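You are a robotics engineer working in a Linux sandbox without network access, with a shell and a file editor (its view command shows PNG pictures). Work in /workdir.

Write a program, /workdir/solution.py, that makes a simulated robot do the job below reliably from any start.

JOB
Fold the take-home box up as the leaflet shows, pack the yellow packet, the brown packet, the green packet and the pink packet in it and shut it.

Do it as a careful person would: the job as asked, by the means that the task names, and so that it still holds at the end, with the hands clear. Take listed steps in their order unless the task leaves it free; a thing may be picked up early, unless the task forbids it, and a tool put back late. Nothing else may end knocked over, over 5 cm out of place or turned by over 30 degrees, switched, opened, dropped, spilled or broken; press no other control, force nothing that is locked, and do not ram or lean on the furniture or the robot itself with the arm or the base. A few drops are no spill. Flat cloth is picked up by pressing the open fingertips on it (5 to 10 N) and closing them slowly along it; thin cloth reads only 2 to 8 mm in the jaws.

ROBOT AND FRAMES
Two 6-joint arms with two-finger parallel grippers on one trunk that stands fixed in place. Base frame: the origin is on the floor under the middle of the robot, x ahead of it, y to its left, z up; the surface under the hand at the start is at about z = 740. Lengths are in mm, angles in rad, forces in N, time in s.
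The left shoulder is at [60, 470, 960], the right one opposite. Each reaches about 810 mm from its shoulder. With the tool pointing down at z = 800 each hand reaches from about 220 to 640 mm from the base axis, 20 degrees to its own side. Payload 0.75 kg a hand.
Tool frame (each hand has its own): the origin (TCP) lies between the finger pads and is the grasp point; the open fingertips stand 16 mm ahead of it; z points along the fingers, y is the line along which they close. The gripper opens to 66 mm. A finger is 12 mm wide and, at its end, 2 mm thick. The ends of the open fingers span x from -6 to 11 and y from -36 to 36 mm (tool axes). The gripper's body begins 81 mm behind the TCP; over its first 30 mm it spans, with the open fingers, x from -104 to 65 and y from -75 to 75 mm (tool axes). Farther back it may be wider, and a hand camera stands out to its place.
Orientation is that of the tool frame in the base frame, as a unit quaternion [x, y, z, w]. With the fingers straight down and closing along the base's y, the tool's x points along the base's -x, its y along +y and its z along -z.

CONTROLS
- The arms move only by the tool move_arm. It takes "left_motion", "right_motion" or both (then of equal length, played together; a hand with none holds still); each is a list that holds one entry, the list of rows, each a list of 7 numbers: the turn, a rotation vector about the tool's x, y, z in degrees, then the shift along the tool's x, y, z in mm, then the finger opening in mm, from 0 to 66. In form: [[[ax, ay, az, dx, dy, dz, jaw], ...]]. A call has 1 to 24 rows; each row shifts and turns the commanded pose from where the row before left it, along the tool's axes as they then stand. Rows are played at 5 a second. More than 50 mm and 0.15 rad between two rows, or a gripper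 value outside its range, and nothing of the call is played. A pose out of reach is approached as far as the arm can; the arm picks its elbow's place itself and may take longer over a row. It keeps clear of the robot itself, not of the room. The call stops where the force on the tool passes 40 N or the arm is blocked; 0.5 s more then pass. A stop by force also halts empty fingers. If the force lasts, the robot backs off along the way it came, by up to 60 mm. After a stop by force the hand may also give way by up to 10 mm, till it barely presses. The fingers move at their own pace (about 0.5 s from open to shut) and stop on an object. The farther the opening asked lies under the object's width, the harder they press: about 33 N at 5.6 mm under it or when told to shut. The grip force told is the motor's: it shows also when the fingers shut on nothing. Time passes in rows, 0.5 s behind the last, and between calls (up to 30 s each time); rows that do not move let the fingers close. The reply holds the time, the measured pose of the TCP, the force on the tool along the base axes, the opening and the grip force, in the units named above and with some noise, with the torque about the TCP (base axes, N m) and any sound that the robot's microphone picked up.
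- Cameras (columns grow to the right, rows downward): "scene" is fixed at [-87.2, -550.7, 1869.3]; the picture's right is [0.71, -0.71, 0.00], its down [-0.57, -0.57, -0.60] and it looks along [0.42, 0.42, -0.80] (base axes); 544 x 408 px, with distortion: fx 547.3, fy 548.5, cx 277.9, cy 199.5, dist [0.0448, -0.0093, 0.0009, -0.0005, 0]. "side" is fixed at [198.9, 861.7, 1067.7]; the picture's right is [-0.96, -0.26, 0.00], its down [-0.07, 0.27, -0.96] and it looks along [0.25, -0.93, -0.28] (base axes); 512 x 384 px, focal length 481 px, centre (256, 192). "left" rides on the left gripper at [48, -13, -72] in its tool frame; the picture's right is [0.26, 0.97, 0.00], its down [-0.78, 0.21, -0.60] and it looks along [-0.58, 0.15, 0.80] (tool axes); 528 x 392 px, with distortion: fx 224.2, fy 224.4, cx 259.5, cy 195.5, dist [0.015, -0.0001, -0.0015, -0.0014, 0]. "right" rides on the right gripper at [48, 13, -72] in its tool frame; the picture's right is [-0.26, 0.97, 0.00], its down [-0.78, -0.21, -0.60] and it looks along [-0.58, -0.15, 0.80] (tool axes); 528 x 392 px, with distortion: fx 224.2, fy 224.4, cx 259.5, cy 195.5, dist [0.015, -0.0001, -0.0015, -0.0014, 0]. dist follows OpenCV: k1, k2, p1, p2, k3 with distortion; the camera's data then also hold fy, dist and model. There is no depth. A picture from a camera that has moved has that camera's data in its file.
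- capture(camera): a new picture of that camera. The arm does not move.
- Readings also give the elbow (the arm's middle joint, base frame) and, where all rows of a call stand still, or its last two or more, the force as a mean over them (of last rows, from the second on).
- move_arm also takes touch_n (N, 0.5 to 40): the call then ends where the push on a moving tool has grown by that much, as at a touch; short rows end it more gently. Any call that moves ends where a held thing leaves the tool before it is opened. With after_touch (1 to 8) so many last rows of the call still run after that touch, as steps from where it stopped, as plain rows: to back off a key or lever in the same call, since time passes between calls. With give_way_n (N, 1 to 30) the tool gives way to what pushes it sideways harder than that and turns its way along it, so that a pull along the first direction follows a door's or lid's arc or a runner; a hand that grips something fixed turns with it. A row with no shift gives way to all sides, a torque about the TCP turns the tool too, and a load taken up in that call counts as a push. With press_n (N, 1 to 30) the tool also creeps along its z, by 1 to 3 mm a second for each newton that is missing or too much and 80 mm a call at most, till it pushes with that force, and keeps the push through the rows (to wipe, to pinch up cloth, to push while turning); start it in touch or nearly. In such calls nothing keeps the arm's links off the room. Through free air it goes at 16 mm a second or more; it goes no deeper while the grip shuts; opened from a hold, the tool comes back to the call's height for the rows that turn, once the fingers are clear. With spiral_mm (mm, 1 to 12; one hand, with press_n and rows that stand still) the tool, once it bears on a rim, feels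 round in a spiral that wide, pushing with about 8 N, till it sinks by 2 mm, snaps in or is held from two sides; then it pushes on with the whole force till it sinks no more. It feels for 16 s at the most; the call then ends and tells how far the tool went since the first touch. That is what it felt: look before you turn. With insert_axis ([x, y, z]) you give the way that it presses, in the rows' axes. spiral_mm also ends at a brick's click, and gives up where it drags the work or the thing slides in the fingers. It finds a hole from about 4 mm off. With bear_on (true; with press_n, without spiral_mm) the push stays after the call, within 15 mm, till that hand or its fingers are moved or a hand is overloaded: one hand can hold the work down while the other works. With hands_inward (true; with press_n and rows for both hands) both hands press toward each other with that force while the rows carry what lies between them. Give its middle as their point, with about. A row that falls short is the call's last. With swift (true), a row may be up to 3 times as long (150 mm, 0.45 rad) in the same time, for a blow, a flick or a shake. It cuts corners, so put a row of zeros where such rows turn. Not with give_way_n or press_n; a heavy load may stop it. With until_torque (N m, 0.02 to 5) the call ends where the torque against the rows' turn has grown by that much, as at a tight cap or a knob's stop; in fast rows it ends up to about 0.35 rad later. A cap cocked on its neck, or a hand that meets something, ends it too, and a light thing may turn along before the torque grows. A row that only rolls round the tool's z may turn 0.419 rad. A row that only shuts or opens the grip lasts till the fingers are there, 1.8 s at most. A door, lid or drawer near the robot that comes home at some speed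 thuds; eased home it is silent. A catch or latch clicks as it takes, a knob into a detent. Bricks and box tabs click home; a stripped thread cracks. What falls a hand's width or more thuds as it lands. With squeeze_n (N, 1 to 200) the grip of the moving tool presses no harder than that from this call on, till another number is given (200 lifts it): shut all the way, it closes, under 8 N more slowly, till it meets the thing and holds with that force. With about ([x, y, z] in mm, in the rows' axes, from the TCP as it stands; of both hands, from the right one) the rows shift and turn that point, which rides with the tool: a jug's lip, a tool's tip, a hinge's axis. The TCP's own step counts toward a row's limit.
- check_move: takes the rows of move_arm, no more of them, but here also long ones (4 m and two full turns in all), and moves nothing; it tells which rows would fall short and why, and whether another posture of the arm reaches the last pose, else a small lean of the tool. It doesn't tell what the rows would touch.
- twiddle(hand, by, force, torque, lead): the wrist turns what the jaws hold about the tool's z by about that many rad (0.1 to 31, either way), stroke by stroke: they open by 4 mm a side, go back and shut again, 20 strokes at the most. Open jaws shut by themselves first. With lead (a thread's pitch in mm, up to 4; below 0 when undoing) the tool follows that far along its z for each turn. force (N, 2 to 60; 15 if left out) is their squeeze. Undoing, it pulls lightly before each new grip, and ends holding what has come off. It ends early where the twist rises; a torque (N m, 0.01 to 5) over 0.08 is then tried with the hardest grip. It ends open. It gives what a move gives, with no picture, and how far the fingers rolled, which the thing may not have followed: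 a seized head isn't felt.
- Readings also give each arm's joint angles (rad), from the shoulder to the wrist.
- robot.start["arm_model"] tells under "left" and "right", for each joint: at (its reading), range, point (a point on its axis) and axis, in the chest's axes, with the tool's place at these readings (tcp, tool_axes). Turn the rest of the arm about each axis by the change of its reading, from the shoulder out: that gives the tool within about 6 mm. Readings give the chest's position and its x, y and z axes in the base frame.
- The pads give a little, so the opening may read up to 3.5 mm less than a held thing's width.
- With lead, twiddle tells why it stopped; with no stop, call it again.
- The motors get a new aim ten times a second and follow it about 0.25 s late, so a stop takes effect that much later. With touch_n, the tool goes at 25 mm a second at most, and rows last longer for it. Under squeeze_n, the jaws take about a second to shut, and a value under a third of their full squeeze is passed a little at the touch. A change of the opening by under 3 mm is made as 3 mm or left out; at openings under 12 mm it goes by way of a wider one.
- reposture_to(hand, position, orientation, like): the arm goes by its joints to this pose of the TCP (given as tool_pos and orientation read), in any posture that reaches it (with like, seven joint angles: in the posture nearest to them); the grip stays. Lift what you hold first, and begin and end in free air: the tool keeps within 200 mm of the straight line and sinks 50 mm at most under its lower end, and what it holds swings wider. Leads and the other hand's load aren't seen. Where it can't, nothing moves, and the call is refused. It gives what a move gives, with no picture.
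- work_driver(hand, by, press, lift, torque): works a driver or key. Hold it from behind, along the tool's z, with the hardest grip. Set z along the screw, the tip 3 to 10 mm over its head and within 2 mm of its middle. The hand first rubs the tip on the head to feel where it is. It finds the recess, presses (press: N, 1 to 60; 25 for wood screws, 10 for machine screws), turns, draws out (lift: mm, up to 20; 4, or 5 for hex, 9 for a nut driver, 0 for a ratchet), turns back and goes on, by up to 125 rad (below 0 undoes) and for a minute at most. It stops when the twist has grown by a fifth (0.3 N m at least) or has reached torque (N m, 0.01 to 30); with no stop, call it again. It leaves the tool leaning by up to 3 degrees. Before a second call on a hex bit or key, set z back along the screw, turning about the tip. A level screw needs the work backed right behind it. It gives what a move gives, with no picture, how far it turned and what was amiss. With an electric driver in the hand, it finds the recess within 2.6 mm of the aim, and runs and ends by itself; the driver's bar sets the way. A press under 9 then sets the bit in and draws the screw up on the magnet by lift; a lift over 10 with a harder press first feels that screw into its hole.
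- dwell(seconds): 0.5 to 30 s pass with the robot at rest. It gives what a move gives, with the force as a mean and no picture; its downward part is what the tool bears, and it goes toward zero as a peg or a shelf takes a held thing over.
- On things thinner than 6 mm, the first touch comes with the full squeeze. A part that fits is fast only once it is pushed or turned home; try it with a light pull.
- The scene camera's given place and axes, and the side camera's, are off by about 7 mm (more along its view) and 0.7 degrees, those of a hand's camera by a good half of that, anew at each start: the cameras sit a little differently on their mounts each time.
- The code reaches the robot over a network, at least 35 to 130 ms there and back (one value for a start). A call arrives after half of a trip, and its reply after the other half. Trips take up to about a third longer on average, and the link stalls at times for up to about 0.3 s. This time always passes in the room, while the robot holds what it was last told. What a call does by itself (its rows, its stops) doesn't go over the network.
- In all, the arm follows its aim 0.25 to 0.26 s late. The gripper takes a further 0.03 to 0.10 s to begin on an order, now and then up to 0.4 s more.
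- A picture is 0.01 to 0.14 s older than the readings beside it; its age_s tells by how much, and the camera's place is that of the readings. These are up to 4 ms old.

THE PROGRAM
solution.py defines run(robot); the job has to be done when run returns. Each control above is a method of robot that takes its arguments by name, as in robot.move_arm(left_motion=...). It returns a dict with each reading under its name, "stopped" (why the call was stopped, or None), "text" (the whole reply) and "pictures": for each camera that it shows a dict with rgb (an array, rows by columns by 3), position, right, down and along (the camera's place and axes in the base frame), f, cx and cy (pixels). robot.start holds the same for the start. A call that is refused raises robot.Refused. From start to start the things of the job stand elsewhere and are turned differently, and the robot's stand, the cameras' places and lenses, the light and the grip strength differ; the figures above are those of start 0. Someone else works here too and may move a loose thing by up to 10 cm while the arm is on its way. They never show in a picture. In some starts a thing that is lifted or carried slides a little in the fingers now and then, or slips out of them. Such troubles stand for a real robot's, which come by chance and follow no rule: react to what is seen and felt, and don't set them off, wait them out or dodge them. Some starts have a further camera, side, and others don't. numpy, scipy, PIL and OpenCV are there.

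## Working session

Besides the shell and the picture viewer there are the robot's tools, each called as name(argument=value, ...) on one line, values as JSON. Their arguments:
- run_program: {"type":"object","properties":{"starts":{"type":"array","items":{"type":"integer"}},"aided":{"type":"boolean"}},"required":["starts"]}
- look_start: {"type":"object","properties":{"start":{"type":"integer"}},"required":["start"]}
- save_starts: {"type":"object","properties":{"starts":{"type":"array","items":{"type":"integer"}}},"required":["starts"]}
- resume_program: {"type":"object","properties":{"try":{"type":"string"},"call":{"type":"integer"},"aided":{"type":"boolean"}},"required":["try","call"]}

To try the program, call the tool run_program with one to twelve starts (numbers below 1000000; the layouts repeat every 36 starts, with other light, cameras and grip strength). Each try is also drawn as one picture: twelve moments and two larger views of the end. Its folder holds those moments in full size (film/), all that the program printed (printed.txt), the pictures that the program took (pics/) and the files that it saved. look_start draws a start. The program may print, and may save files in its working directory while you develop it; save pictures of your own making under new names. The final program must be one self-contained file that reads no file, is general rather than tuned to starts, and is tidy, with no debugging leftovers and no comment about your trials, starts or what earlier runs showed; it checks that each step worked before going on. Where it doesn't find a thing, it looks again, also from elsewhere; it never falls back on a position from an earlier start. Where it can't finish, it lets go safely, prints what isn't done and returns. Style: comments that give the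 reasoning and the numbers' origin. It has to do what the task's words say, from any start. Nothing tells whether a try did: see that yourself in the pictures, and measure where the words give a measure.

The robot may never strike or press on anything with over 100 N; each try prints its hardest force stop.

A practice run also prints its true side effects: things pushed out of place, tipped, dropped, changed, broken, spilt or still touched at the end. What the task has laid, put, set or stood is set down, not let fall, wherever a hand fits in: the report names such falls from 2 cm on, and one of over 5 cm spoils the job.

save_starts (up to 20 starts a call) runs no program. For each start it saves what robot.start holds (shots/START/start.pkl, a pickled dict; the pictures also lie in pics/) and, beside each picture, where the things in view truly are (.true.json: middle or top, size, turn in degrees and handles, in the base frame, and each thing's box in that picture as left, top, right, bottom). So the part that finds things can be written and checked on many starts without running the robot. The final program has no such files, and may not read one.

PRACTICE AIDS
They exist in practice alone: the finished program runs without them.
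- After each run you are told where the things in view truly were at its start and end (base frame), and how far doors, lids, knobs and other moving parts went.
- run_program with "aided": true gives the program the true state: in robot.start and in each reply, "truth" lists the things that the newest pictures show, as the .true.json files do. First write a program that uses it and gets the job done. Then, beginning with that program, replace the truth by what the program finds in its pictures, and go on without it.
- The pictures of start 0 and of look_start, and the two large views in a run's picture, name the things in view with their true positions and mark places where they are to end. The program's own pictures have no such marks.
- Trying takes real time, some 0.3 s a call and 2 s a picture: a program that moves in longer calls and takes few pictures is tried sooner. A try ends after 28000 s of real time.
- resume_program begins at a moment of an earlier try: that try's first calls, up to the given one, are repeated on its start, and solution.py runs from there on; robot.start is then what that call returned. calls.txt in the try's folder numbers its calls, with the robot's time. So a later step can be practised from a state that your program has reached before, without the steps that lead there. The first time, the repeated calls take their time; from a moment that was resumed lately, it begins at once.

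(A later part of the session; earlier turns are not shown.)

```bash
cd /workdir && cat src/8_plan.py src/9a_table.py
```

```text
# ---------------------------------------------------------------------------- planning grasps

GRASP_HEIGHT = 9.0                  # under the packet's middle: from its shoulders it would pop out
# The hand behind the fingers, from the robot's description and its pictures: for the finger
# rail, the camera and the bulky camera mount, the middle and half sizes in the tool's axes,
# counted from the fingertips.
HAND_BLOCKS = np.array([[(0, 0, -110), (24, 75, 14)], [(48, 0, -92), (17, 29, 18)],
                        [(-64, 0, -138), (44, 23, 23)]])
HAND_CORNERS = (HAND_BLOCKS[:, None, 0] + HAND_BLOCKS[:, None, 1] * np.array(
    [(x, y, z) for x in (-1, 1) for y in (-1, 1) for z in (-1, 1)])).reshape(-1, 3)


def hand_gap(aim, points):
    """About how far the hand stays from the nearest of the points (in the room)."""
    local = (points - aim.tip) @ aim.axes
    x, out, up = local[:, 0], abs(local[:, 1]) - aim.jaw / 2, -local[:, 2]
    fingers = np.max([-up, up - 97, -6 - 0.4 * up - x, x - 5 - 0.25 * up, -out, out - 1.5 - 0.42 * up], axis=0)
    blocks = (abs(local[:, None] - HAND_BLOCKS[:, 0]) - HAND_BLOCKS[:, 1]).max(-1)
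    table = (HAND_CORNERS @ aim.axes.T + aim.tip)[:, 2].min() - TABLE
    return min(fingers.min(initial=table), blocks.min(initial=table))


def packet_surface(pose):
    """A packet as an obstacle: a little slimmer than it is, as a finger may nudge its flank."""
    return Place(*pose).world([(x, y, z) for x in range(-68, 69, 8) for y, z in
                               ((-13, 10), (-11, 20), (-6, 24), (6, 24), (11, 20), (13, 10))])


def box_rims(box):
    turns, shifts = box.frames()
    points = np.einsum('mij,mj->mi', turns[MARK_PANEL], MARK_AT) + shifts[MARK_PANEL]
    return points[points[:, 2] > TABLE + 8]


# How a packet is taken: the hand's lean along it, the jaws' skew to it and their tilt about it
# (shutting turns the packet square), how far from its middle, towards the hand, and the opening.
Grasp = namedtuple('Grasp', 'lean skew tilt offset opening')


def awkwardness(grasp):
    """How many mm of room for the fingers it is worth giving up to avoid such a grasp."""
    return (grasp.lean / 4 + abs(grasp.skew) + 2 * abs(grasp.tilt) + 1.5 * grasp.offset + 54 - grasp.opening) / 8


GRASPS = sorted(itertools.starmap(Grasp, itertools.product(
    (10, 20, 30, 38, 45), (0, -12, 12, -24, 24, -34, 34), (0, -14, 14), (0, 24), (54, 41))), key=awkwardness)


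def grasp_aim(pose, end, grasp, jaw, floor=0.0):
    """The aim (in the room) at a packet, with the hand leaning to the one or the other end."""
    place = Place(*pose[:2], pose[2] + end)
    return Aim(place.world(vec(grasp.offset, 0, floor + GRASP_HEIGHT)),
               place.axes @ turn(U, grasp.tilt) @ leaning(grasp.lean, grasp.skew), jaw)


def descent_gap(aim, obstacles):
    near = obstacles[np.linalg.norm(obstacles - aim.tip, axis=1) < 280]
    return min(hand_gap(aim._replace(tip=aim.tip + UP * h), near) for h in (0, 15, 40, 80))


def roll(arm, aim):
    """About how far the wrist is turned from the middle of its range."""
    return wrap(heading(aim.axes[:, 1]) - 90 - heading(aim.tip - arm.pivot[0]))


def stretch(arm, aim):
    """How far out from the shoulder the wrist is, which lies 216 mm behind the fingertips."""
    return norm((aim.tip - 216 * aim.axes[:, 2] - arm.pivot[0])[:2])


def can_reach(arm, aim):
    """Whether the arm gets to the aim with some play left in its joints."""
    if stretch(arm, aim) > 600:         # beyond this the shoulder is at its stop
        return False
    joints, miss = arm.posture(aim)
    return miss < 1 and abs(joints[3]) < 1.6 and joints[4] > 0.12 and abs(joints[5]) < 2.95


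def ways_to_take(arm, pose, obstacles, plain=False):
    """For each lean the best grasp and its aim, the best of them first. 8 mm are room enough."""
    best = {}
    for grasp, end in itertools.product(GRASPS, (0, 180)):
        needed = best.get(grasp.lean, (-99,))[0] + awkwardness(grasp) + 0.01
        if needed > 8 or plain and (grasp.offset or grasp.tilt or abs(grasp.skew) > 24 or grasp.lean > 38):
            continue
        aim = grasp_aim(pose, end, grasp, grasp.opening + abs(grasp.skew) / 3)
        gap = min(descent_gap(aim, obstacles), 8)
        worth = gap - max(stretch(arm, aim) - 555, 0) / 15      # stretched, the arm is less steady
        if gap > 1 and worth > needed and can_reach(arm, aim):
            best[grasp.lean] = worth - awkwardness(grasp), grasp, aim
    return [way[1:] for way in sorted(best.values(), key=lambda way: -way[0])]


def way_to_put(arm, grasp, take, pose, obstacles, floor=0.0):
    """The aim at which a packet that was taken so is set down with the least turning, or None."""
    aims = [grasp_aim(pose, end, grasp._replace(skew=0, tilt=0), 37.0, floor) for end in (0, 180)]
    # In the box a finger may brush a wall, which gives way. The left hand has to lean more there.
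    least = {'right': -4, 'left': -6}[arm.name] if floor else 1
    for aim in sorted(aims, key=lambda aim: abs(roll(arm, aim) - roll(arm, take))):
        if descent_gap(aim, obstacles) > least and can_reach(arm, aim):
            return aim
    return None


class Plan:
    """The free room on the table, as a map of distances from what is in the way."""
    CELL = 4.0
    CORNER = vec(150, -520)

    def __init__(self, shapes):
        free = np.ones((200, 200), np.uint8)
        for shape in shapes:
            cells = (np.asarray(shape)[:, :2] - self.CORNER) / self.CELL
            cv2.fillConvexPoly(free, cv2.convexHull(np.int32(np.round(cells))), 0)
        self.distance = np.minimum(cv2.distanceTransform(free, cv2.DIST_L2, 5), 999) * self.CELL

    def room(self, poses, half=58.0):
        """For packets at these poses, the gap between so much of their length and anything else."""
        poses = np.atleast_2d(poses)
        yaw = np.radians(poses[:, 2])
        spine = poses[:, None, :2] + np.linspace(-half, half, 7)[:, None] * np.c_[np.cos(yaw), np.sin(yaw)][:, None]
        return sample(self.distance, (spine - self.CORNER) / self.CELL).min(1) - 17


def rectangle(place, u0, u1, v0, v1):
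    return place.world([(u, v, 0) for u in (u0, u1) for v in (v0, v1)])


def work_space(*poses):
    """What has to be free of packets: the blank's way through these poses, and room for the
    hands at the last one."""
    way = [Box(*(a + (b - a) * t)).outlines() for a, b in zip(poses, poses[1:]) for t in np.linspace(0, 1, 6)]
    swept = [np.vstack(pair) for a, b in zip(way, way[1:]) for pair in zip(a, b)]
    return swept + [rectangle(Place(*poses[-1]), *room)
                    for room in ((-158, 158, -135, 340), (-90, 110, -165, 0), (-25, 25, -200, 0))]


def halfway(pose, goal):
    """Where the left hand leaves a blank that it has fetched into the right one's reach: hardly
    turned, and with its middle (at v = 68) in line with the goal."""
    return vec(goal[0] + 68 * np.sin(np.radians(pose[2])), min(pose[1], goal[1] + 70), pose[2])


def parking_places(shapes, movers, others, table, leaflet, shoulder):
    """Poses in which the first of the packets to be moved lies on the table, out of the way, and
    leaves places for the later ones. The handiest come first."""
    near, end = table
    off_table = Plan([rectangle(ROOM, 0, near + 2, -600, 600), rectangle(ROOM, 0, 1000, -600, end + 2)])
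    fixed = Plan(shapes + [rectangle(Place(*leaflet), -10, 400, -LEAFLET_HALF - 10, LEAFLET_HALF + 10)])
    poses = np.array(list(itertools.product(range(220, 720, 8), range(-430, 200, 6), range(0, 180, 15))), float)
    # Each gap should be roomy, and has to be above nothing. A crimped end may overhang.
    gaps = np.array([fixed.room(poses), off_table.room(poses, 36), off_table.room(poses) + 22])
    # The hand reaches farther where it can lean back along the packet.
    out = poses[:, :2] - shoulder[:2]
    spare = 560 + 115 * np.cos(np.radians(heading(out.T) - poses[:, 2])) ** 2 - np.linalg.norm(out, axis=1)
    fit = (gaps > 0).all(0) & (spare > 0)
    poses = poses[fit]
    plain_cost = (np.maximum([[12], [12], [34]] - gaps, 0).sum(0) + 0.1 * np.maximum(40 - spare, 0))[fit]

    def options(source, lying, count):
        packets = Plan([packet_points(pose) for pose in lying])
        their_fingers = Plan([rectangle(Place(*pose), -14, 14, -30, 30) for pose in lying])
        gaps = np.array([packets.room(poses) - 3, packets.room(poses, 12) - 15, their_fingers.room(poses)])
        cost = plain_cost + np.maximum(12 - gaps, 0).sum(0) + 0.01 * np.linalg.norm((poses - source)[:, :2], axis=1)
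        cost[(gaps <= 0).any(0)] = np.inf
        for _ in range(count):      # the best ones that differ clearly
            if not np.isfinite(cost).any():
                return
            yield cost.min(), (pose := poses[cost.argmin()])
            cost[np.linalg.norm((poses - pose)[:, :2], axis=1) + abs(wrap(poses[:, 2] - pose[2], 180)) < 32] = np.inf

    plans = [(0.0, [])]
    for k, source in enumerate(movers):
        plans = sorted(((cost + more, placed + [pose]) for cost, placed in plans
                        for more, pose in options(source, placed + movers[k + 1:] + others, 8 if k else 50)),
                       key=lambda plan: plan[0])[:50]
    return [vec(*pose) for pose in dict.fromkeys(tuple(placed[0]) for _, placed in plans)]


# --------------------------------------------------------------------------- getting ready

# Where the middle of the box's base is to lie. For the near side it is farther off, or the left
# hand would meet the robot's body. Both wrists reach all four ears only at the second place. For
# the lid the box is pulled to the right, so that the right hand can hold the lid down.
SIDE_PLACE, TRAY_PLACE, LID_PLACE = vec(402, 0, 0), vec(378, 0, 0), vec(388, -74, 0)
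FETCH_BEYOND = 100.0                # at a greater y the blank is too far off for the right hand
HUB = vec(490, -230)                # open table between the packets, the leaflet and the box
ABOVE_LID = 200.0                   # fingertips this high clear the open lid's wings with a packet
PRISED_AT = {'near side': vec(-135, 10, 0), 'near wing': vec(-121, 217, 0)}     # on their edges


class Bench(Rig):
    """The rig with what it knows of the table, and the handling of the packets."""

    def __init__(self, robot):
        super().__init__(robot)
        self.table = self.leaflet = None
        self.packets = {}           # the poses of those that lie on the table
        self.packed = []            # the colours of those in the box
        self.picker = self.right    # the left arm only fetches what lies beyond the right one
        self.carrying = None        # the colour of the packet in the hand,
        self.grasp = self.taken = None          # how it is held, and the aim at which it was taken

    def stand_by(self, *arms):
        """Take hands up and aside, from where their cameras still watch the work."""
        for arm in arms:
            self.rise(arm, 110)
        away = {arm: STAND_BY[arm.name] for arm in arms
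                if norm(ROOM.world(STAND_BY[arm.name].tip) - arm.aim.tip) > 15}
        if away:
            self.fly(away, ROOM)

    def hover(self, arm, lean, v, distance):
        """Take a hand to where its camera sees a point of the box's middle line."""
        aim = viewing(leaning(lean, 90 if arm is self.left else -90), 0, v, distance)
        self.rise(arm, min(aim.tip[2], 75))
        if norm(self.box.world(aim.tip) - arm.aim.tip) > 8 or arm.jaw < OPEN:
            self.fly({arm: aim})

    def watch(self, arm, lean, v, distance, name=None):
        """Look at the box; from other places too, as long as the named crease stays in doubt."""
        for less, farther, higher in ((0, 0, 0), (15, 25, 50), (0, -35, 25)):
            self.hover(arm, lean - less, v + (farther if arm is self.left else -farther), distance + higher)
            self.look()
            if name not in self.doubts:
                return

    def find_blank(self):
        """Search the table for the flat blank, from one place after another."""
        for y in (200, 50, 350, -80):
            self.fly({self.left: viewing(across(0, 0), 420, y, 400),
                      self.right: viewing(leaning(20, -90), 470, -300, 370)}, ROOM)
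            views = self.capture('scene', 'left', 'right')
            for view in views[:2]:
                box = Box(430, y - 70, 0)
                search_place(box, view, 198, 48)
                self.cameras.places = [box.pose.copy()]
                if self.cameras.add(box, copy.copy(view), 2):
                    self.cameras.sightings.clear()
                    self.box = box
                    return views
        raise GiveUp("the flat box wasn't found")

    def calibrate(self, pairs, slack, views=()):
        """Sight the blank from pairs of aims (left, right), and solve for the calibration."""
        views = list(views)
        for left, right in pairs:
            aims = {arm: aim for arm, aim in ((self.left, left), (self.right, right)) if aim}
            self.fly(aims, ROOM)
            views += self.capture(*(arm.name for arm in aims))
        views += self.capture('scene')
        fitted = [view.camera for view in views if self.cameras.add(self.box, view, slack)]
        for arm in (self.left, self.right):
            if fitted.count(arm.name) < 2:
                raise Trouble(f"the {arm.name} hand's camera didn't see the flat box well")
            if arm.name not in self.cameras.corners:
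                self.cameras.find_fingertips([view for view in views if view.camera == arm.name])
        self.box.pose = self.cameras.solve()
        for view in views:
            self.cameras.locate(view)
        return views

    def survey(self):
        """Find the blank, calibrate on it, and find the table's edges, the leaflet and the packets."""
        views = self.find_blank()
        x, y = min(self.box.pose[0], 450), self.box.pose[1]
        views = self.calibrate(
            [(viewing(leaning(30, 100), x, y + 90, 310), viewing(across(0, 5), 430, min(y - 200, -150), 360)),
             (viewing(across(-15, 12), x, y + 140, 290), viewing(leaning(35, -100), x, y - 70, 310)),
             (viewing(leaning(10, 70), x, y + 200, 300), viewing(across(18, 12), x, y - 80, 290))], 11, views)
        self.table = find_table(views, self.box)
        self.leaflet = find_leaflet(views, self.box)
        self.spot_packets(views)

    def spot_packets(self, views, least=20):
        """Note the packets that are seen anew, or clearly seen to lie at least so far off."""
        for colour in COLOURS:
            if colour not in self.packed and colour != self.carrying:
                known = self.packets.get(colour)
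                pose, share = find_packet(colour, views, known)
                if share > 0.4 if known is None else share > 0.6 and apart(pose, known) > least:
                    self.packets[colour] = pose

    def look(self):
        super().look()
        self.spot_packets(self.views)

    def snags(self, pose, name, margin=0):
        """Whether the fingertip that is to prise a flap up would catch on the table's edge instead.
        It lands up to 14 mm from the flap, and blur makes the table seem up to 7 mm wider."""
        return -21 - margin < self.table[0] - Place(*pose).world(PRISED_AT[name])[0] < 5 + margin

    def fitting(self, place, name):
        """The first place from this one on at which the flap can be prised up."""
        return next(place + U * x for x in itertools.count() if not self.snags(place + U * x, name, 8))

    def obstacles(self, *but):
        others = [packet_surface(pose) for colour, pose in self.packets.items() if colour not in but]
        return np.vstack([leaflet_points(self.leaflet, range(0, 300, 15), 30), box_rims(self.box), *others])

    def travel(self, goal):
        """Take the picking hand to an aim in the room. If things stand between, the right hand
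        goes round by the hub, and the left one, which comes from behind the lid, over the top."""
        arm, obstacles = self.picker, self.obstacles(self.carrying)
        tall = obstacles[obstacles[:, 2] > min(arm.aim.tip[2], goal.tip[2]) - 18]

        def gap(aim):
            swept = np.linalg.norm((tall - aim.tip)[:, :2], axis=1).min() - 70 if self.carrying else 99
            return min(hand_gap(aim, obstacles), swept)

        def lifted(aim):
            # A turning hand tilts the packet, whose low end has to keep its height all the same.
            dip = aim.tip[2] - self.load(aim.tip, aim.axes)[:, 2].min() - GRASP_HEIGHT - 1
            return aim._replace(tip=aim.tip + UP * max(dip, 0))

        def lead(path, **options):
            self.play({arm: list(map(lifted, path)) if self.carrying else path}, **options)

        path = arm.swing(goal)
        if min(map(gap, path)) < min(15, gap(arm.aim) - 2, gap(goal) - 2):
            level = max(arm.aim.tip[2], goal.tip[2])
            first, second = (vec(*HUB, level) if arm is self.right else vec(*aim.tip[:2], max(level, TABLE + ABOVE_LID))
                             for aim in (arm.aim, goal))
            lead(arm.line(arm.aim, arm.aim._replace(tip=first), 40), still=0)
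            lead(arm.swing(goal._replace(tip=second)), still=0)
            path = arm.line(arm.aim, goal, 40)
        lead(path, learn=True)

    def load(self, tip, axes, slip=NONE):
        """The carried packet's corners, after it has slid along, up and pitched in the fingers."""
        level = axes @ leaning(self.grasp.lean, 0).T
        middle = vec(slip[0] - self.grasp.offset, 0, slip[1] + PACKET_MIDDLE - GRASP_HEIGHT)
        return (PACKET @ turn(V, slip[2]).T + middle) @ level.T + tip

    def seek_packet(self, colour):
        """Look for a packet all over the table."""
        self.packets.pop(colour, None)
        self.stand_by(self.left, self.right)
        for aim in (None, viewing(leaning(20, -90), 450, -300, 370), viewing(across(0, 15), 560, -150, 370),
                    viewing(leaning(30, -130), 540, -20, 340), viewing(across(0, 0), 330, -200, 370)):
            if aim:
                self.fly({self.right: aim}, ROOM)
            self.spot_packets(self.capture('right', 'left', 'scene'))
            if colour in self.packets:
                return
        raise GiveUp(f"the {colour} packet wasn't found")

    def pick(self, arm, colour, choose):
        """Pick a packet up. choose(pose) plans that: it gives the grasp and the aims for taking
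        and for putting, or None. Returns the aim for putting, if there was such a plan."""
        self.picker = arm
        # The packet is looked at from nearer and nearer, since it may be moved meanwhile.
        backs = [70, 0]
        for _ in range(7):
            plan = choose(self.packets[colour])
            if not plan:
                return None
            self.grasp, take, put = plan
            if not backs:
                break
            if arm is self.left:
                self.stand_by(self.right)
            self.rise(arm, 63 if norm((take.tip - arm.aim.tip)[:2]) < 60 else 110)
            self.travel(take._replace(tip=take.tip + UP * 50 - take.axes[:, 2] * backs[0], jaw=OPEN))
            views = self.capture(arm.name)
            pose, share = find_packet(colour, views, self.packets[colour])
            off = apart(pose, self.packets[colour])
            self.spot_packets(views, 0)     # the fingers have to pass between it and its neighbours
            if share < (0.2 if off < 15 else 0.4):
                self.seek_packet(colour)
                backs = [70, 0]
            else:
                self.packets[colour] = pose
                backs = backs[1:] if off < 15 else [70, 0]
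        else:
            raise Trouble(f"the {colour} packet doesn't keep still")
        self.travel(take._replace(tip=take.tip + UP * 30))
        self.play({arm: arm.line(arm.aim, take, 12)})
        # 5 N hold the 16 g packet safely and stay under what dents or cracks food.
        self.grip(arm, 0, still=5, squeeze_n=5)
        self.carrying, self.taken = colour, take._replace(jaw=0.0)
        self.check_grip()
        return put._replace(jaw=0.0)

    def bring(self, put):
        """Carry the packet to above an aim: over other packets and, once it stands, the tray."""
        height = 74 if self.box['front wall'] > 5 else 48
        self.rise(self.picker, height)
        self.check_grip()
        self.travel(put._replace(tip=vec(*put.tip[:2], TABLE + height)))
        self.check_grip()

    def set_down(self, put):
        """Lower the packet, allowing for how far it has slid along between the fingers."""
        arm, colour = self.picker, self.carrying
        view, = self.capture(arm.name)
        slip, share = fit_outline(lambda x: self.load(*arm.pose(), x), NONE, vec(4, 3, 6),
                                  [Outline(view, packet_votes(view, colour))])
        along = put.axes @ leaning(self.grasp.lean, 0)[0]
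        lowest = put._replace(tip=put.tip + UP - along * slip[0] * (share[0] > 0.5))
        self.play({arm: arm.line(arm.aim, lowest._replace(tip=lowest.tip + UP * 30), 20)}, learn=True)
        self.play({arm: arm.line(arm.aim, lowest, 8)})
        self.check_grip()
        self.let_go()
        self.packets[colour] = vec(*(put.tip - along * self.grasp.offset)[:2], heading(along))

    def has_packet(self):
        return self.carrying and self.picker.width > 18     # rolled on its side, it is 24 mm wide

    def check_grip(self):
        if not self.has_packet():
            raise Trouble(f'the {self.carrying} packet is not in the hand')

    def let_go(self):
        """Open just enough to free the packet, as its neighbours may lie close, and lift the hand."""
        arm = self.picker
        self.grip(arm, arm.width + 7, still=3, squeeze_n=200)
        self.carrying = None
        self.rise(arm, 80 if arm is self.right else ABOVE_LID)

    def park(self, arm, colours, shapes, needed):
        """Move one of these packets to a place outside the given shapes from which it can be
        packed; as long as needed(pose) says so, since someone else may move it first. False if
        this arm has no way to."""
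        def choose(pose):
            obstacles = self.obstacles(colour)
            takes = ways_to_take(arm, pose, obstacles) if colour not in colours or needed(pose) else []
            for place, (grasp, take) in itertools.product(places, takes):
                put = way_to_put(arm, grasp, take, place, obstacles)
                if put:
                    return grasp, take, put
            return None

        if not any(ways_to_take(arm, self.packets[c], self.obstacles(*COLOURS)) for c in colours):
            return False
        # On a tight table it may take another order, or another packet has to make room first.
        # Failing that, any one that can be moved is.
        orders = [colours[k:] + colours[:k] for k in range(len(colours))]
        orders += [[c, *colours] for c in self.packets if c not in colours] + [[c] for c in colours]
        for order in orders:
            colour = order[0]
            places = parking_places(shapes, [self.packets[c] for c in order],
                                    [pose for c, pose in self.packets.items() if c not in order],
                                    self.table, self.leaflet, arm.pivot[0])
            if choose(self.packets[colour]):
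                break
        else:
            return False
        self.stand_by(self.left)
        put = self.pick(arm, colour, choose)
        if put:
            self.bring(put)
            self.set_down(put)
        return True

    def clear_away(self, colours, shapes, needed):
        if not any(self.park(arm, colours, shapes, needed) for arm in (self.right, self.left)):
            raise Trouble(f'no way to move the {colours[0]} packet aside')

    def drag(self, goal):
        """Slide the blank under the shut fingertips, which grip card (0.55) better than it grips
        the table (0.45). It takes two hands, far apart, to turn it."""
        leans = {self.left: leaning(28, 105), self.right: leaning(35, -115)}
        self.stand_by(self.right)
        self.watch(self.left, 30, 60, 240)
        start, obstacles = self.box.pose, self.obstacles()

        def stroke(arm, spots, end):
            for v in spots:
                first, last = (Aim(Place(*pose).world(V * v), leans[arm], 0) for pose in (start, end))
                if (descent_gap(first, obstacles) > 6 and first.tip[0] > self.table[0] + 20
                        and can_reach(arm, first) and can_reach(arm, last)):
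                    return v, last.tip
            return None

        end = goal + UP * 0.15 * (goal - start)     # the fingertips creep, by about that much of a turn
        strokes = {self.left: stroke(self.left, (230, 190, 150), end),
                   self.right: stroke(self.right, (-108, -60, -20), end)}
        if start[1] > FETCH_BEYOND or not all(strokes.values()):
            end = halfway(start, goal)      # pulled from ahead of its middle, it trails truly
            strokes = {self.left: stroke(self.left, (-40, 0, 40, 80), end)}
        if not all(strokes.values()):
            raise GiveUp('the box lies out of reach')
        forces = {}
        for arm, (v, tip) in strokes.items():
            # Pushed away from its shoulder, a hand digs in by itself.
            outward = (tip - self.box.world(V * v)) @ unit((tip - arm.pivot[0]) * [1, 1, 0])
            forces[arm] = np.interp(outward, [0, 20], [15, 9])
            self.hold(arm, 0, v, self.box.axes.T @ leans[arm], forces[arm])
            arm.holding = False
        self.box.pose = end.copy()
        for part in range(3):       # the later parts make up for what the soft arms lag
            ways = {arm: (tip - arm.pose()[0]) * [1, 1, 0] for arm, (_, tip) in strokes.items()}
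            longest = max(map(norm, ways.values()))
            if longest < 4:
                break
            steps = np.linspace(0, 1, int(longest / 8) + 2)
            self.play({arm: [arm.aim._replace(tip=arm.aim.tip + way * t,
                                              push=arm.aim.push + 0.3 * forces[arm] * unit(way) * (part == 0))
                             for t in steps] for arm, way in ways.items()}, still=2)
        self.play({arm: self.raised(arm, 75) for arm in strokes}, still=0)
        self.stand_by(self.right)
        self.watch(self.left, 30, 60, 240)

    def fine_calibration(self):
        """Sight the blank once more from close by, with the wrists turned as in the work."""
        x, y = self.box.pose[:2]
        self.cameras.places.append(self.box.pose.copy())
        self.rise(self.right, 110)
        self.calibrate([(viewing(across(-12, 15), x, y + 230, 210), viewing(leaning(35, -90), x, y - 20, 200)),
                        (viewing(leaning(5, 45), x, y + 170, 220), viewing(across(12, 10), x, y - 70, 200)),
                        (viewing(leaning(30, 90), x, y + 80, 200), viewing(leaning(5, -40), x, y - 140, 230))], 2)
```

```bash
cd /workdir && cat src/9c_lid.py
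```

```text
# ----------------------------------------------------------------------- the lid and the packing

BACK = PANELS['back wall'].crease
RIM = WALL + CARD                     # the height of the shut box
PACKING_U = (57, 19, -19, -57)        # four 30 mm packets side by side, with room for the fingertips
OPEN_LID = 35                         # let go from upright, lid and wall come to rest at about 47
OVER_LID = 35, 140, 400               # a view of the open lid's face, 50 mm clear of it at its highest


def lid_front(swing):
    """With back wall and lid swung by this much in all (the wall goes first): the middle of the
    lid's front crease, the way along the lid to it, and the way that it moves."""
    along, ahead = arc(V, UP, swing)
    return BACK + arc(V, UP, min(swing, 90))[0] * WALL + along * LID, along, ahead


def behind_lid(swing, lap=35):
    """The left hand's shut fingers behind the lid, reaching `lap` mm past its front crease."""
    (front, _, ahead), axes = lid_front(swing), leaning(42, 90)
    along, normal = arc(V, UP, max(62, swing))
    tip = front - ahead * MID - along * lap - normal * TIP_HALF * abs(axes[:, 0] @ normal)
    return Aim(tip, axes, 0, ahead * (1.4 if swing < 90 else 2))


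def astride(gape, flap, lean, force=0.0):
    """The right hand over the lid's front crease, one finger on the lid and one on the flap."""
    front, _, down = lid_front(180 - gape)
    along, inward = arc(V, UP, 180 - gape + flap)
    low, closing = front + along * 22 - inward * MID, arc(V, UP, lean)[0]
    jaw = (front - down * MID - low) @ down / (closing @ down)
    return Aim(low + closing * jaw / 2, across(lean), jaw, inward * force + down * 1.5)


class Packer(Folder):
    def __init__(self, robot):
        super().__init__(robot)
        self.stood_up = False       # whether the back wall has been folded upright
        self.counted = False        # whether the tray has been looked into since a packet was moved
        self.shut = False           # None after an attempt, until it has been looked at

    def hold_tray(self):
        self.rise(self.left, 110)
        if self.box['base']:        # ease the tipped tray down
            self.go(self.right, Aim(self.tip(self.right)), self.tip(self.right) + UP * 16, step=4, still=0)
        if self.hold(self.right, 0, 20, leaning(35, -90), 20):
            self.watch(self.left, 30, 240, 240)

    def slope_to(self, name):
        """The angle from the back wall's crease up to the front of the lid or of its flap."""
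        return heading((self.edge_of(name) - BACK)[1:])

    def stand_back_wall(self):
        """Take back wall and flat lid a stage on: off the table, or upright."""
        self.hold_tray()
        start = self.slope_to('flap')
        if start < 3:       # no room yet for a fingertip; both creases give 14 degrees before they set
            self.expect_lid(1, 25)
            self.prise(self.left, self.right, Hinge(BACK, V, WALL + LID + FLAP), across(-12, 15), 2.4, 37)
            self.watch(self.left, 30, 240, 280)
        else:               # the lid's crease is the weaker one; but pulled straight, it stays so
            self.expect_lid(40, 56)
            self.pull_lid(start, 0, 97, 48, 8)
            self.watch(self.left, *OVER_LID)
        self.stood_up = self.swing() > OPEN_LID

    def raise_lid(self):
        """Lift the lid by its folded flap until the shut fingers fit behind, then push it upright."""
        self.hold_tray()
        start, flap = self.slope_to('lid'), self.box['flap']
        self.expect('flap', flap, 30, 100)
        if start < 12:
            self.expect_lid(14, 45)
            self.pull_lid(start, flap, 64, 28, 0)
        else:
            self.expect_lid(40, 56)
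            self.get_behind_lid(start)
            self.go(self.left, *[behind_lid(angle) for angle in np.arange(start + 2, 110, 6)], behind_lid(110))
            self.wait(2)
            self.go(self.left, *[behind_lid(angle)._replace(push=NONE) for angle in (95, 80, 70, 60, 50, 42)], still=0)
            self.go(self.left, behind_lid(42).tip + V * 60, behind_lid(42).tip + V * 75 + UP * 110, still=0)
        self.watch(self.left, *OVER_LID)

    def pull_lid(self, start, flap, top, rest, pull):
        """Lift the flap on one finger until the jaws are in line with it; then pinch it, swing the
        lid up to `top` with a pull along it, and let it down to where it will rest."""
        left, right = self.left, self.right

        def at(angle, jaw=0, pull=0):
            along, ahead = arc(V, UP, angle)
            # Flatter, the hand would touch the table; steeper, it is out of the wrist's reach.
            # Pointing farther out it would straighten the wrist, which then rolls unforeseeably.
            lean = np.clip(angle + flap - 90, -45, 8 if flap else -2)
            axes, (up, inner) = across(lean, 10 if flap else 18), arc(V, UP, 90 + lean)
            edge = BACK + along * (WALL + LID) + arc(V, UP, min(angle + flap, 98))[0] * FLAP
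            tip = edge - up * min(22, (edge[2] - 7) / up[2]) - inner * MID * (jaw > 0)
            return Aim(tip - finger(axes, V, jaw), axes, jaw, ahead * 1.3 * (angle > start) + along * pull)

        first, level = at(start, 60), max(36, start + 10)
        self.fly({left: first._replace(tip=first.tip + V * 28 + UP * 50)})
        self.go(left, first.tip + V * 25, step=20, learn=True)
        lifting = [at(start + (level - start) * t, 60 - 52 * t * t, 3 * t - 3) for t in (0.15, 0.5, 0.8, 1)]
        self.go(left, first, *lifting, at(level), still=3)
        if left.width > 0.5:
            pulling = [at(angle, 0, pull) for angle in np.linspace(level, top, 9)]
            self.play({left: self.path(left, at(level, 0, pull / 2), *pulling),
                       right: self.braced(right, -V * 0.3 * pull, 2)})
            self.wait(3)
            self.play({left: self.path(left, *[at(angle) for angle in np.linspace(top, rest, 7)]),
                       right: self.braced(right, NONE)}, still=0)
        self.grip(left, 40)
        self.go(left, self.box.local(left.aim.tip - left.aim.axes[:, 2] * 50), still=0)

    def get_behind_lid(self, swing):
        aim = behind_lid(swing)
        high = max(aim.tip[2] + 70, self.tip(self.left)[2] - 40)
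        self.fly({self.left: Aim(vec(0, aim.tip[1] + 75, high), aim.axes, 0)})
        self.go(self.left, aim.tip + V * 55 + UP * 5, aim.tip + V * 10 - UP * 6, step=30, learn=True)

    def lay_lid_back(self):
        """Press the lid onto the table again. In the air it would only swing away from a finger
        that tried to crease its wings or its flap."""
        def at(angle, force=0):
            front, along, ahead = lid_front(angle)
            return Aim(front - along * 30 + ahead * MID, across(0), 0, -ahead * force)

        self.hold_tray()
        start = self.slope_to('lid') + 10
        self.expect_lid(4, 56)
        self.fly({self.left: at(start)._replace(tip=at(start).tip + UP * 40)})
        self.go(self.left, *[at(angle, 1) for angle in np.linspace(start, 0, 10)], at(0, 15))
        self.wait(3)
        self.go(self.left, at(0), at(5), at(10), at(20), still=0)
        self.watch(self.left, 30, 240, 240)

    def slot(self, colour):
        return vec(*self.box.world(vec(PACKING_U[COLOURS.index(colour)], 5, 0))[:2], self.box.pose[2] + 90)

    def pack(self, colour):
        """Lay a packet in its slot or, if it lies too far off or too awkwardly, handier first."""
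        self.counted = False
        if colour not in self.packets:
            self.seek_packet(colour)
        around = [rectangle(self.box, -125, 125, -115, 300)]
        if not any(self.lay_in(arm, colour) or self.park(arm, [colour], around, lambda pose: True)
                   for arm in (self.right, self.left)):
            raise Trouble(f'the {colour} packet lies out of reach')

    def lay_in(self, arm, colour):
        """Take a packet straight to its slot. False if this arm has no way to."""
        def choose(pose):
            obstacles = self.obstacles(colour)
            for grasp, take in ways_to_take(arm, pose, obstacles, plain=True):
                put = way_to_put(arm, grasp, take, self.slot(colour), obstacles, CARD)
                if put:
                    return grasp, take, put
            return None

        put = self.pick(arm, colour, choose)
        if not put:
            return False
        inside = Aim(self.box.local(put.tip), self.box.axes.T @ put.axes)
        for _ in range(3):  # the box may be moved while the packet is on its way
            self.bring(put)
            self.look()
            put, before = self.to_room(inside, put), put
            if norm(put.tip - before.tip) + 60 * norm(put.axes - before.axes) < 10:
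                break
        self.set_down(put)
        if arm is self.left:        # its camera mount may have nudged the lid back
            self.expect('back wall', self.box['back wall'], 0, 52)
        return True

    def inside(self, pose):
        return (abs(self.box.local(packet_points(pose))[:, :2]) < [97, 100]).all()

    def in_tray(self, expected=()):
        """The poses of the packets in the tray, seen from high enough for all of it to show
        between the fingers; and from other places too, while one that is expected is missing."""
        seen = {}
        self.hover(self.left, *OVER_LID)
        for lean, v, distance in ((25, 15, 300), (8, 0, 340), (40, 25, 300)):
            self.watch(self.right, lean, v, distance)
            views = [view for view in self.views if view.camera == 'right']
            for colour in COLOURS:
                pose, share = find_packet(colour, views, self.box.pose, self.box)
                if share > 0.4 and self.inside(pose):
                    seen.setdefault(colour, pose)
            if all(colour in seen for colour in expected):
                break
        return seen

    def count_packed(self):
        """A packet that has fallen across the slots of later ones has to be laid anew."""
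        seen = self.in_tray([c for c in COLOURS if c not in self.packets or self.inside(self.packets[c])])
        wanted = [self.slot(colour) for colour in COLOURS if colour not in seen]
        self.packed = [colour for colour, pose in seen.items()
                       if not wanted or Plan([packet_points(pose)]).room(wanted, 45).min() > -12]
        self.packets = {colour: pose for colour, pose in {**self.packets, **seen}.items()
                        if colour not in self.packed}
        self.counted = True

    def shut_lid(self):
        """The left hand swings the lid over; the right one tucks the flap in behind the front
        wall and presses the lid home. One hand always keeps the light box from sliding away."""
        left, right = self.left, self.right
        swing, flap = self.swing(), self.box['flap']
        grip = vec(91.5, -40, 35)
        self.rise(right, 95)
        self.fly({right: Aim(grip + UP * 60, leaning(42, -90), 24)})
        self.go(right, grip, step=20, learn=True)
        self.grip(right, 0)
        if right.width < 0.5:
            raise Trouble("the far side isn't between the fingers")
        self.go(right, Aim(grip, push=-UP * 10))
        right.holding, held_at = True, right.pose()[0]
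        self.shut = None
        self.expect('back wall', 88, 30, 100)
        self.expect('lid', 92, 0, 105)
        self.get_behind_lid(swing)
        # Towards the end the fingers slide back on the lid, to leave its front to the other hand.
        self.go(left, *[behind_lid(angle, np.interp(angle, [120, 125, 144], [35, 48, 78]))
                        for angle in np.r_[np.arange(swing + 8, 121, 10), 125, 131, 138, 144] if angle > swing])
        right.holding = False
        self.box.pose[:2] += (right.pose()[0] - held_at)[:2]      # the hands now hide the box
        self.go(right, Aim(grip, jaw=14))
        self.go(right, grip + vec(0, -20, 22), grip + vec(0, -105, 55), still=0)
        self.go(left, behind_lid(150, 84), behind_lid(155, 88))
        start = astride(24, flap, 12)
        self.fly({right: start._replace(tip=start.tip - start.axes[:, 2] * 50 - V * 20, push=NONE)})
        self.go(right, start.tip - start.axes[:, 2] * 15, learn=True)
        self.go(right, start, astride(20, flap, 15), step=8)
        # The left fingertips go down behind the back wall as a stop.
        self.go(left, self.box.local(left.aim.tip) + vec(0, 20, 25), Aim(vec(0, 110, 80), leaning(14, 90), 40), still=0)
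        self.go(left, vec(0, 99, 12), step=20, learn=True)
        self.go(left, vec(0, 95, 1), Aim(vec(0, 95, 0), push=-UP * 20), step=5)
        left.holding = True
        self.play({right: self.path(right, *[astride(20 - 3 * t, flap + (100 - flap) * t, 15 + 18 * t, 7.5 * t)
                                            for t in np.arange(1, 7) / 6]),
                   left: self.braced(left, -V * 6, 6)}, still=2)
        for gape in (15, 13, 11, 9):
            self.go(right, astride(gape, 100, 35, 7.5))
        # The flap would spring out again if the lid rose at all. So the hand rolls off the flap
        # about the finger that is on the lid, and that finger presses the lid home.
        end = astride(9, 100, 35)
        v, z = (end.tip + finger(end.axes, V, end.jaw))[1:]

        def on_lid(height, lean, force):
            return Aim(vec(0, v, height) - finger(across(lean), V, end.jaw), across(lean), end.jaw, -UP * force)

        self.play({right: self.path(right, *[on_lid(z - (35 - lean) / 6, lean, 2) for lean in (30, 25, 19, 13, 7, 1)]),
                   left: self.braced(left, NONE, 3)}, still=0)
        self.go(right, on_lid(RIM, -10, 2), on_lid(RIM - 5, -10, 7), step=6)     # till the flap is on the base
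        self.wait(3)        # for the creases to set
        self.rise(right, 100)

    def inspect_lid(self):
        """A shut lid's edges lie on the tray's, which show in any case. So it is the packets
        that tell whether it is open."""
        self.expect('back wall', 88, 80, 95)
        self.expect('lid', 92, 65, 100)
        if len(self.in_tray()) > 1:
            self.expect('back wall', 53, 30, 75)
            self.expect('lid', 50, 0, 70)
            self.expect('flap', 50, 15, 80)
            self.stand_by(self.right)
            self.watch(self.left, *OVER_LID, 'lid')
        self.shut = self.swing() > 175


# ------------------------------------------------------------------------------------- the job

class Job(Packer):
    def __init__(self, robot):
        super().__init__(robot)
        self.tries = Counter()
        self.finely_calibrated = False
        self.lid_folded = False     # whether the lid's wings and flap have been folded

    def lies_at(self, goal, flap, slack=1):
        """Whether the box is near enough to a place and a near flap, if still flat, fit to prise."""
        snags = self.box[flap] < 10 and self.snags(self.box.pose, flap)
        return (abs(self.box.pose - goal) < vec(9, 14, 5) * slack).all() and not snags

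    def folded(self, flap):
        return FLAPS[flap].low <= self.box[flap] <= FLAPS[flap].high

    def next_step(self):
        """The first thing that the latest look shows to be undone: its name and how to do it."""
        box = self.box
        if self.table is None:
            return 'find the things', self.survey
        if not box.locked:
            first = box['near side'] < 45
            goal = self.fitting(SIDE_PLACE, 'near side') if first else TRAY_PLACE
            fetched = [halfway(box.pose, goal)] * bool(box.pose[1] > FETCH_BEYOND)
            shapes = work_space(box.pose, *fetched, goal, TRAY_PLACE)

            # Once the folding has begun, only a real upset is set right.
            def in_the_way(pose):
                return Plan(shapes).room(pose)[0] < -15 * self.finely_calibrated

            movers = sorted((c for c in self.packets if in_the_way(self.packets[c])), key=lambda c: self.packets[c][1])
            if movers:
                return f'move the {movers[0]} packet aside', lambda: self.clear_away(movers, shapes, in_the_way)
            begun = box['near side' if first else 'far side'] > 10
            if not self.lies_at(goal, 'near side', 1 + begun):
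                return f'slide the {"blank" if first else "box"} into reach', lambda: self.drag(goal)
            if not self.finely_calibrated:
                return 'calibrate the arms', self.get_set
            if box['front wall'] < 5:
                for name in ('near side', 'far side'):
                    if not self.folded(name) and box[name.replace('side', 'back ear')] < 60:
                        return f'fold the {name} up', lambda: self.raise_flap(name)
                for name in ('far back ear', 'near back ear', 'far front ear', 'near front ear'):
                    if box[name] < 76:
                        return f'fold the {name} in', lambda: self.fold_ear(name)
            return 'fold the front wall', self.fold_front
        unfolded = [name for name in ('far wing', 'near wing', 'flap') if not self.folded(name)]
        self.lid_folded |= not unfolded
        if not self.lid_folded:
            goal = self.fitting(LID_PLACE, 'near wing')
            if not self.lies_at(goal, 'near wing'):
                return 'slide the tray into reach', lambda: self.shift(goal)
            if not self.stood_up:
                return 'stand the back wall up', self.stand_back_wall
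            if self.swing() > 20:
                return 'lay the lid back', self.lay_lid_back
            return f'fold the {unfolded[0]} up', lambda: self.raise_flap(unfolded[0])
        if self.swing() < OPEN_LID:
            return 'raise the lid', self.raise_lid
        if self.shut is False and not self.lies_at(LID_PLACE, 'near wing', 3):
            return 'slide the tray back into reach', lambda: self.shift(LID_PLACE)
        if not self.counted:
            return 'look into the tray', self.count_packed
        for colour in COLOURS:
            if colour not in self.packed:
                return f'pack the {colour} packet', lambda: self.pack(colour)
        if self.shut is None:
            return 'see whether the lid is shut', self.inspect_lid
        if not self.shut:
            return 'shut the lid', self.shut_lid
        return None

    def get_set(self):
        self.fine_calibration()
        self.finely_calibrated = True

    def withdraw(self):
        """Let go of everything, putting a packet back first, and take the hands out of the way."""
        for _ in range(3):
            try:
                if self.has_packet():
                    self.bring(self.taken)
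                    self.set_down(self.taken)
                self.carrying = None
                # A hand that pins the box goes last, so that the other one doesn't drag it along.
                worker, holder = sorted((self.left, self.right), key=lambda arm: arm.holding)
                if holder.holding:
                    self.play({holder: [holder.aim._replace(push=-UP * 10)]})
                for arm in (worker, holder):
                    arm.holding = False
                    slack = arm.aim._replace(push=NONE, jaw=max(arm.jaw, arm.width + 10 * (arm.width > 1)))
                    self.play({arm: [slack]}, still=2, squeeze_n=200)
                    if arm.aim.tip[2] < TABLE + 200:
                        self.play({arm: arm.line(slack, slack._replace(tip=slack.tip - slack.axes[:, 2] * 50), 25)})
                        self.rise(arm, 110)
                self.stand_by(self.left, self.right)
                return
            except (Trouble, self.robot.Refused) as trouble:
                print('While withdrawing:', trouble)

    def look_again(self):
        """Find the box after trouble: from where the hands stand by, or else from higher up and aside."""
        for aside in (NONE, vec(-60, 0, 40), vec(0, 70, 40)):
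            try:
                if aside.any():
                    self.fly({arm: STAND_BY[arm.name]._replace(tip=STAND_BY[arm.name].tip + aside)
                              for arm in (self.left, self.right)}, ROOM)
                return self.look()
            except Trouble as trouble:
                print('While looking again:', trouble)
        raise GiveUp("the box wasn't found again")

    def undone(self):
        return (['fold the box'] * (not self.lid_folded)
                + [f'pack the {colour} packet' for colour in COLOURS if colour not in self.packed]
                + ['shut the box'] * (not self.shut))

    def work(self):
        while step := self.next_step():
            name, action = step
            self.tries[name] += 1
            if self.tries[name] > 8 + 12 * (action == self.count_packed):
                raise GiveUp(f'could not {name}')
            try:
                action()
            except Trouble as trouble:
                print(f'Trouble when trying to {name}: {trouble}')
                self.withdraw()
                if self.table:
                    self.look_again()


def run(robot):
    job = Job(robot)
    try:
        job.work()
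        print('The box is folded, packed and shut.')
    except (GiveUp, robot.Refused) as reason:
        print(f"Giving up: {reason}. Not done: {', '.join(job.undone())}.")
    job.withdraw()
```

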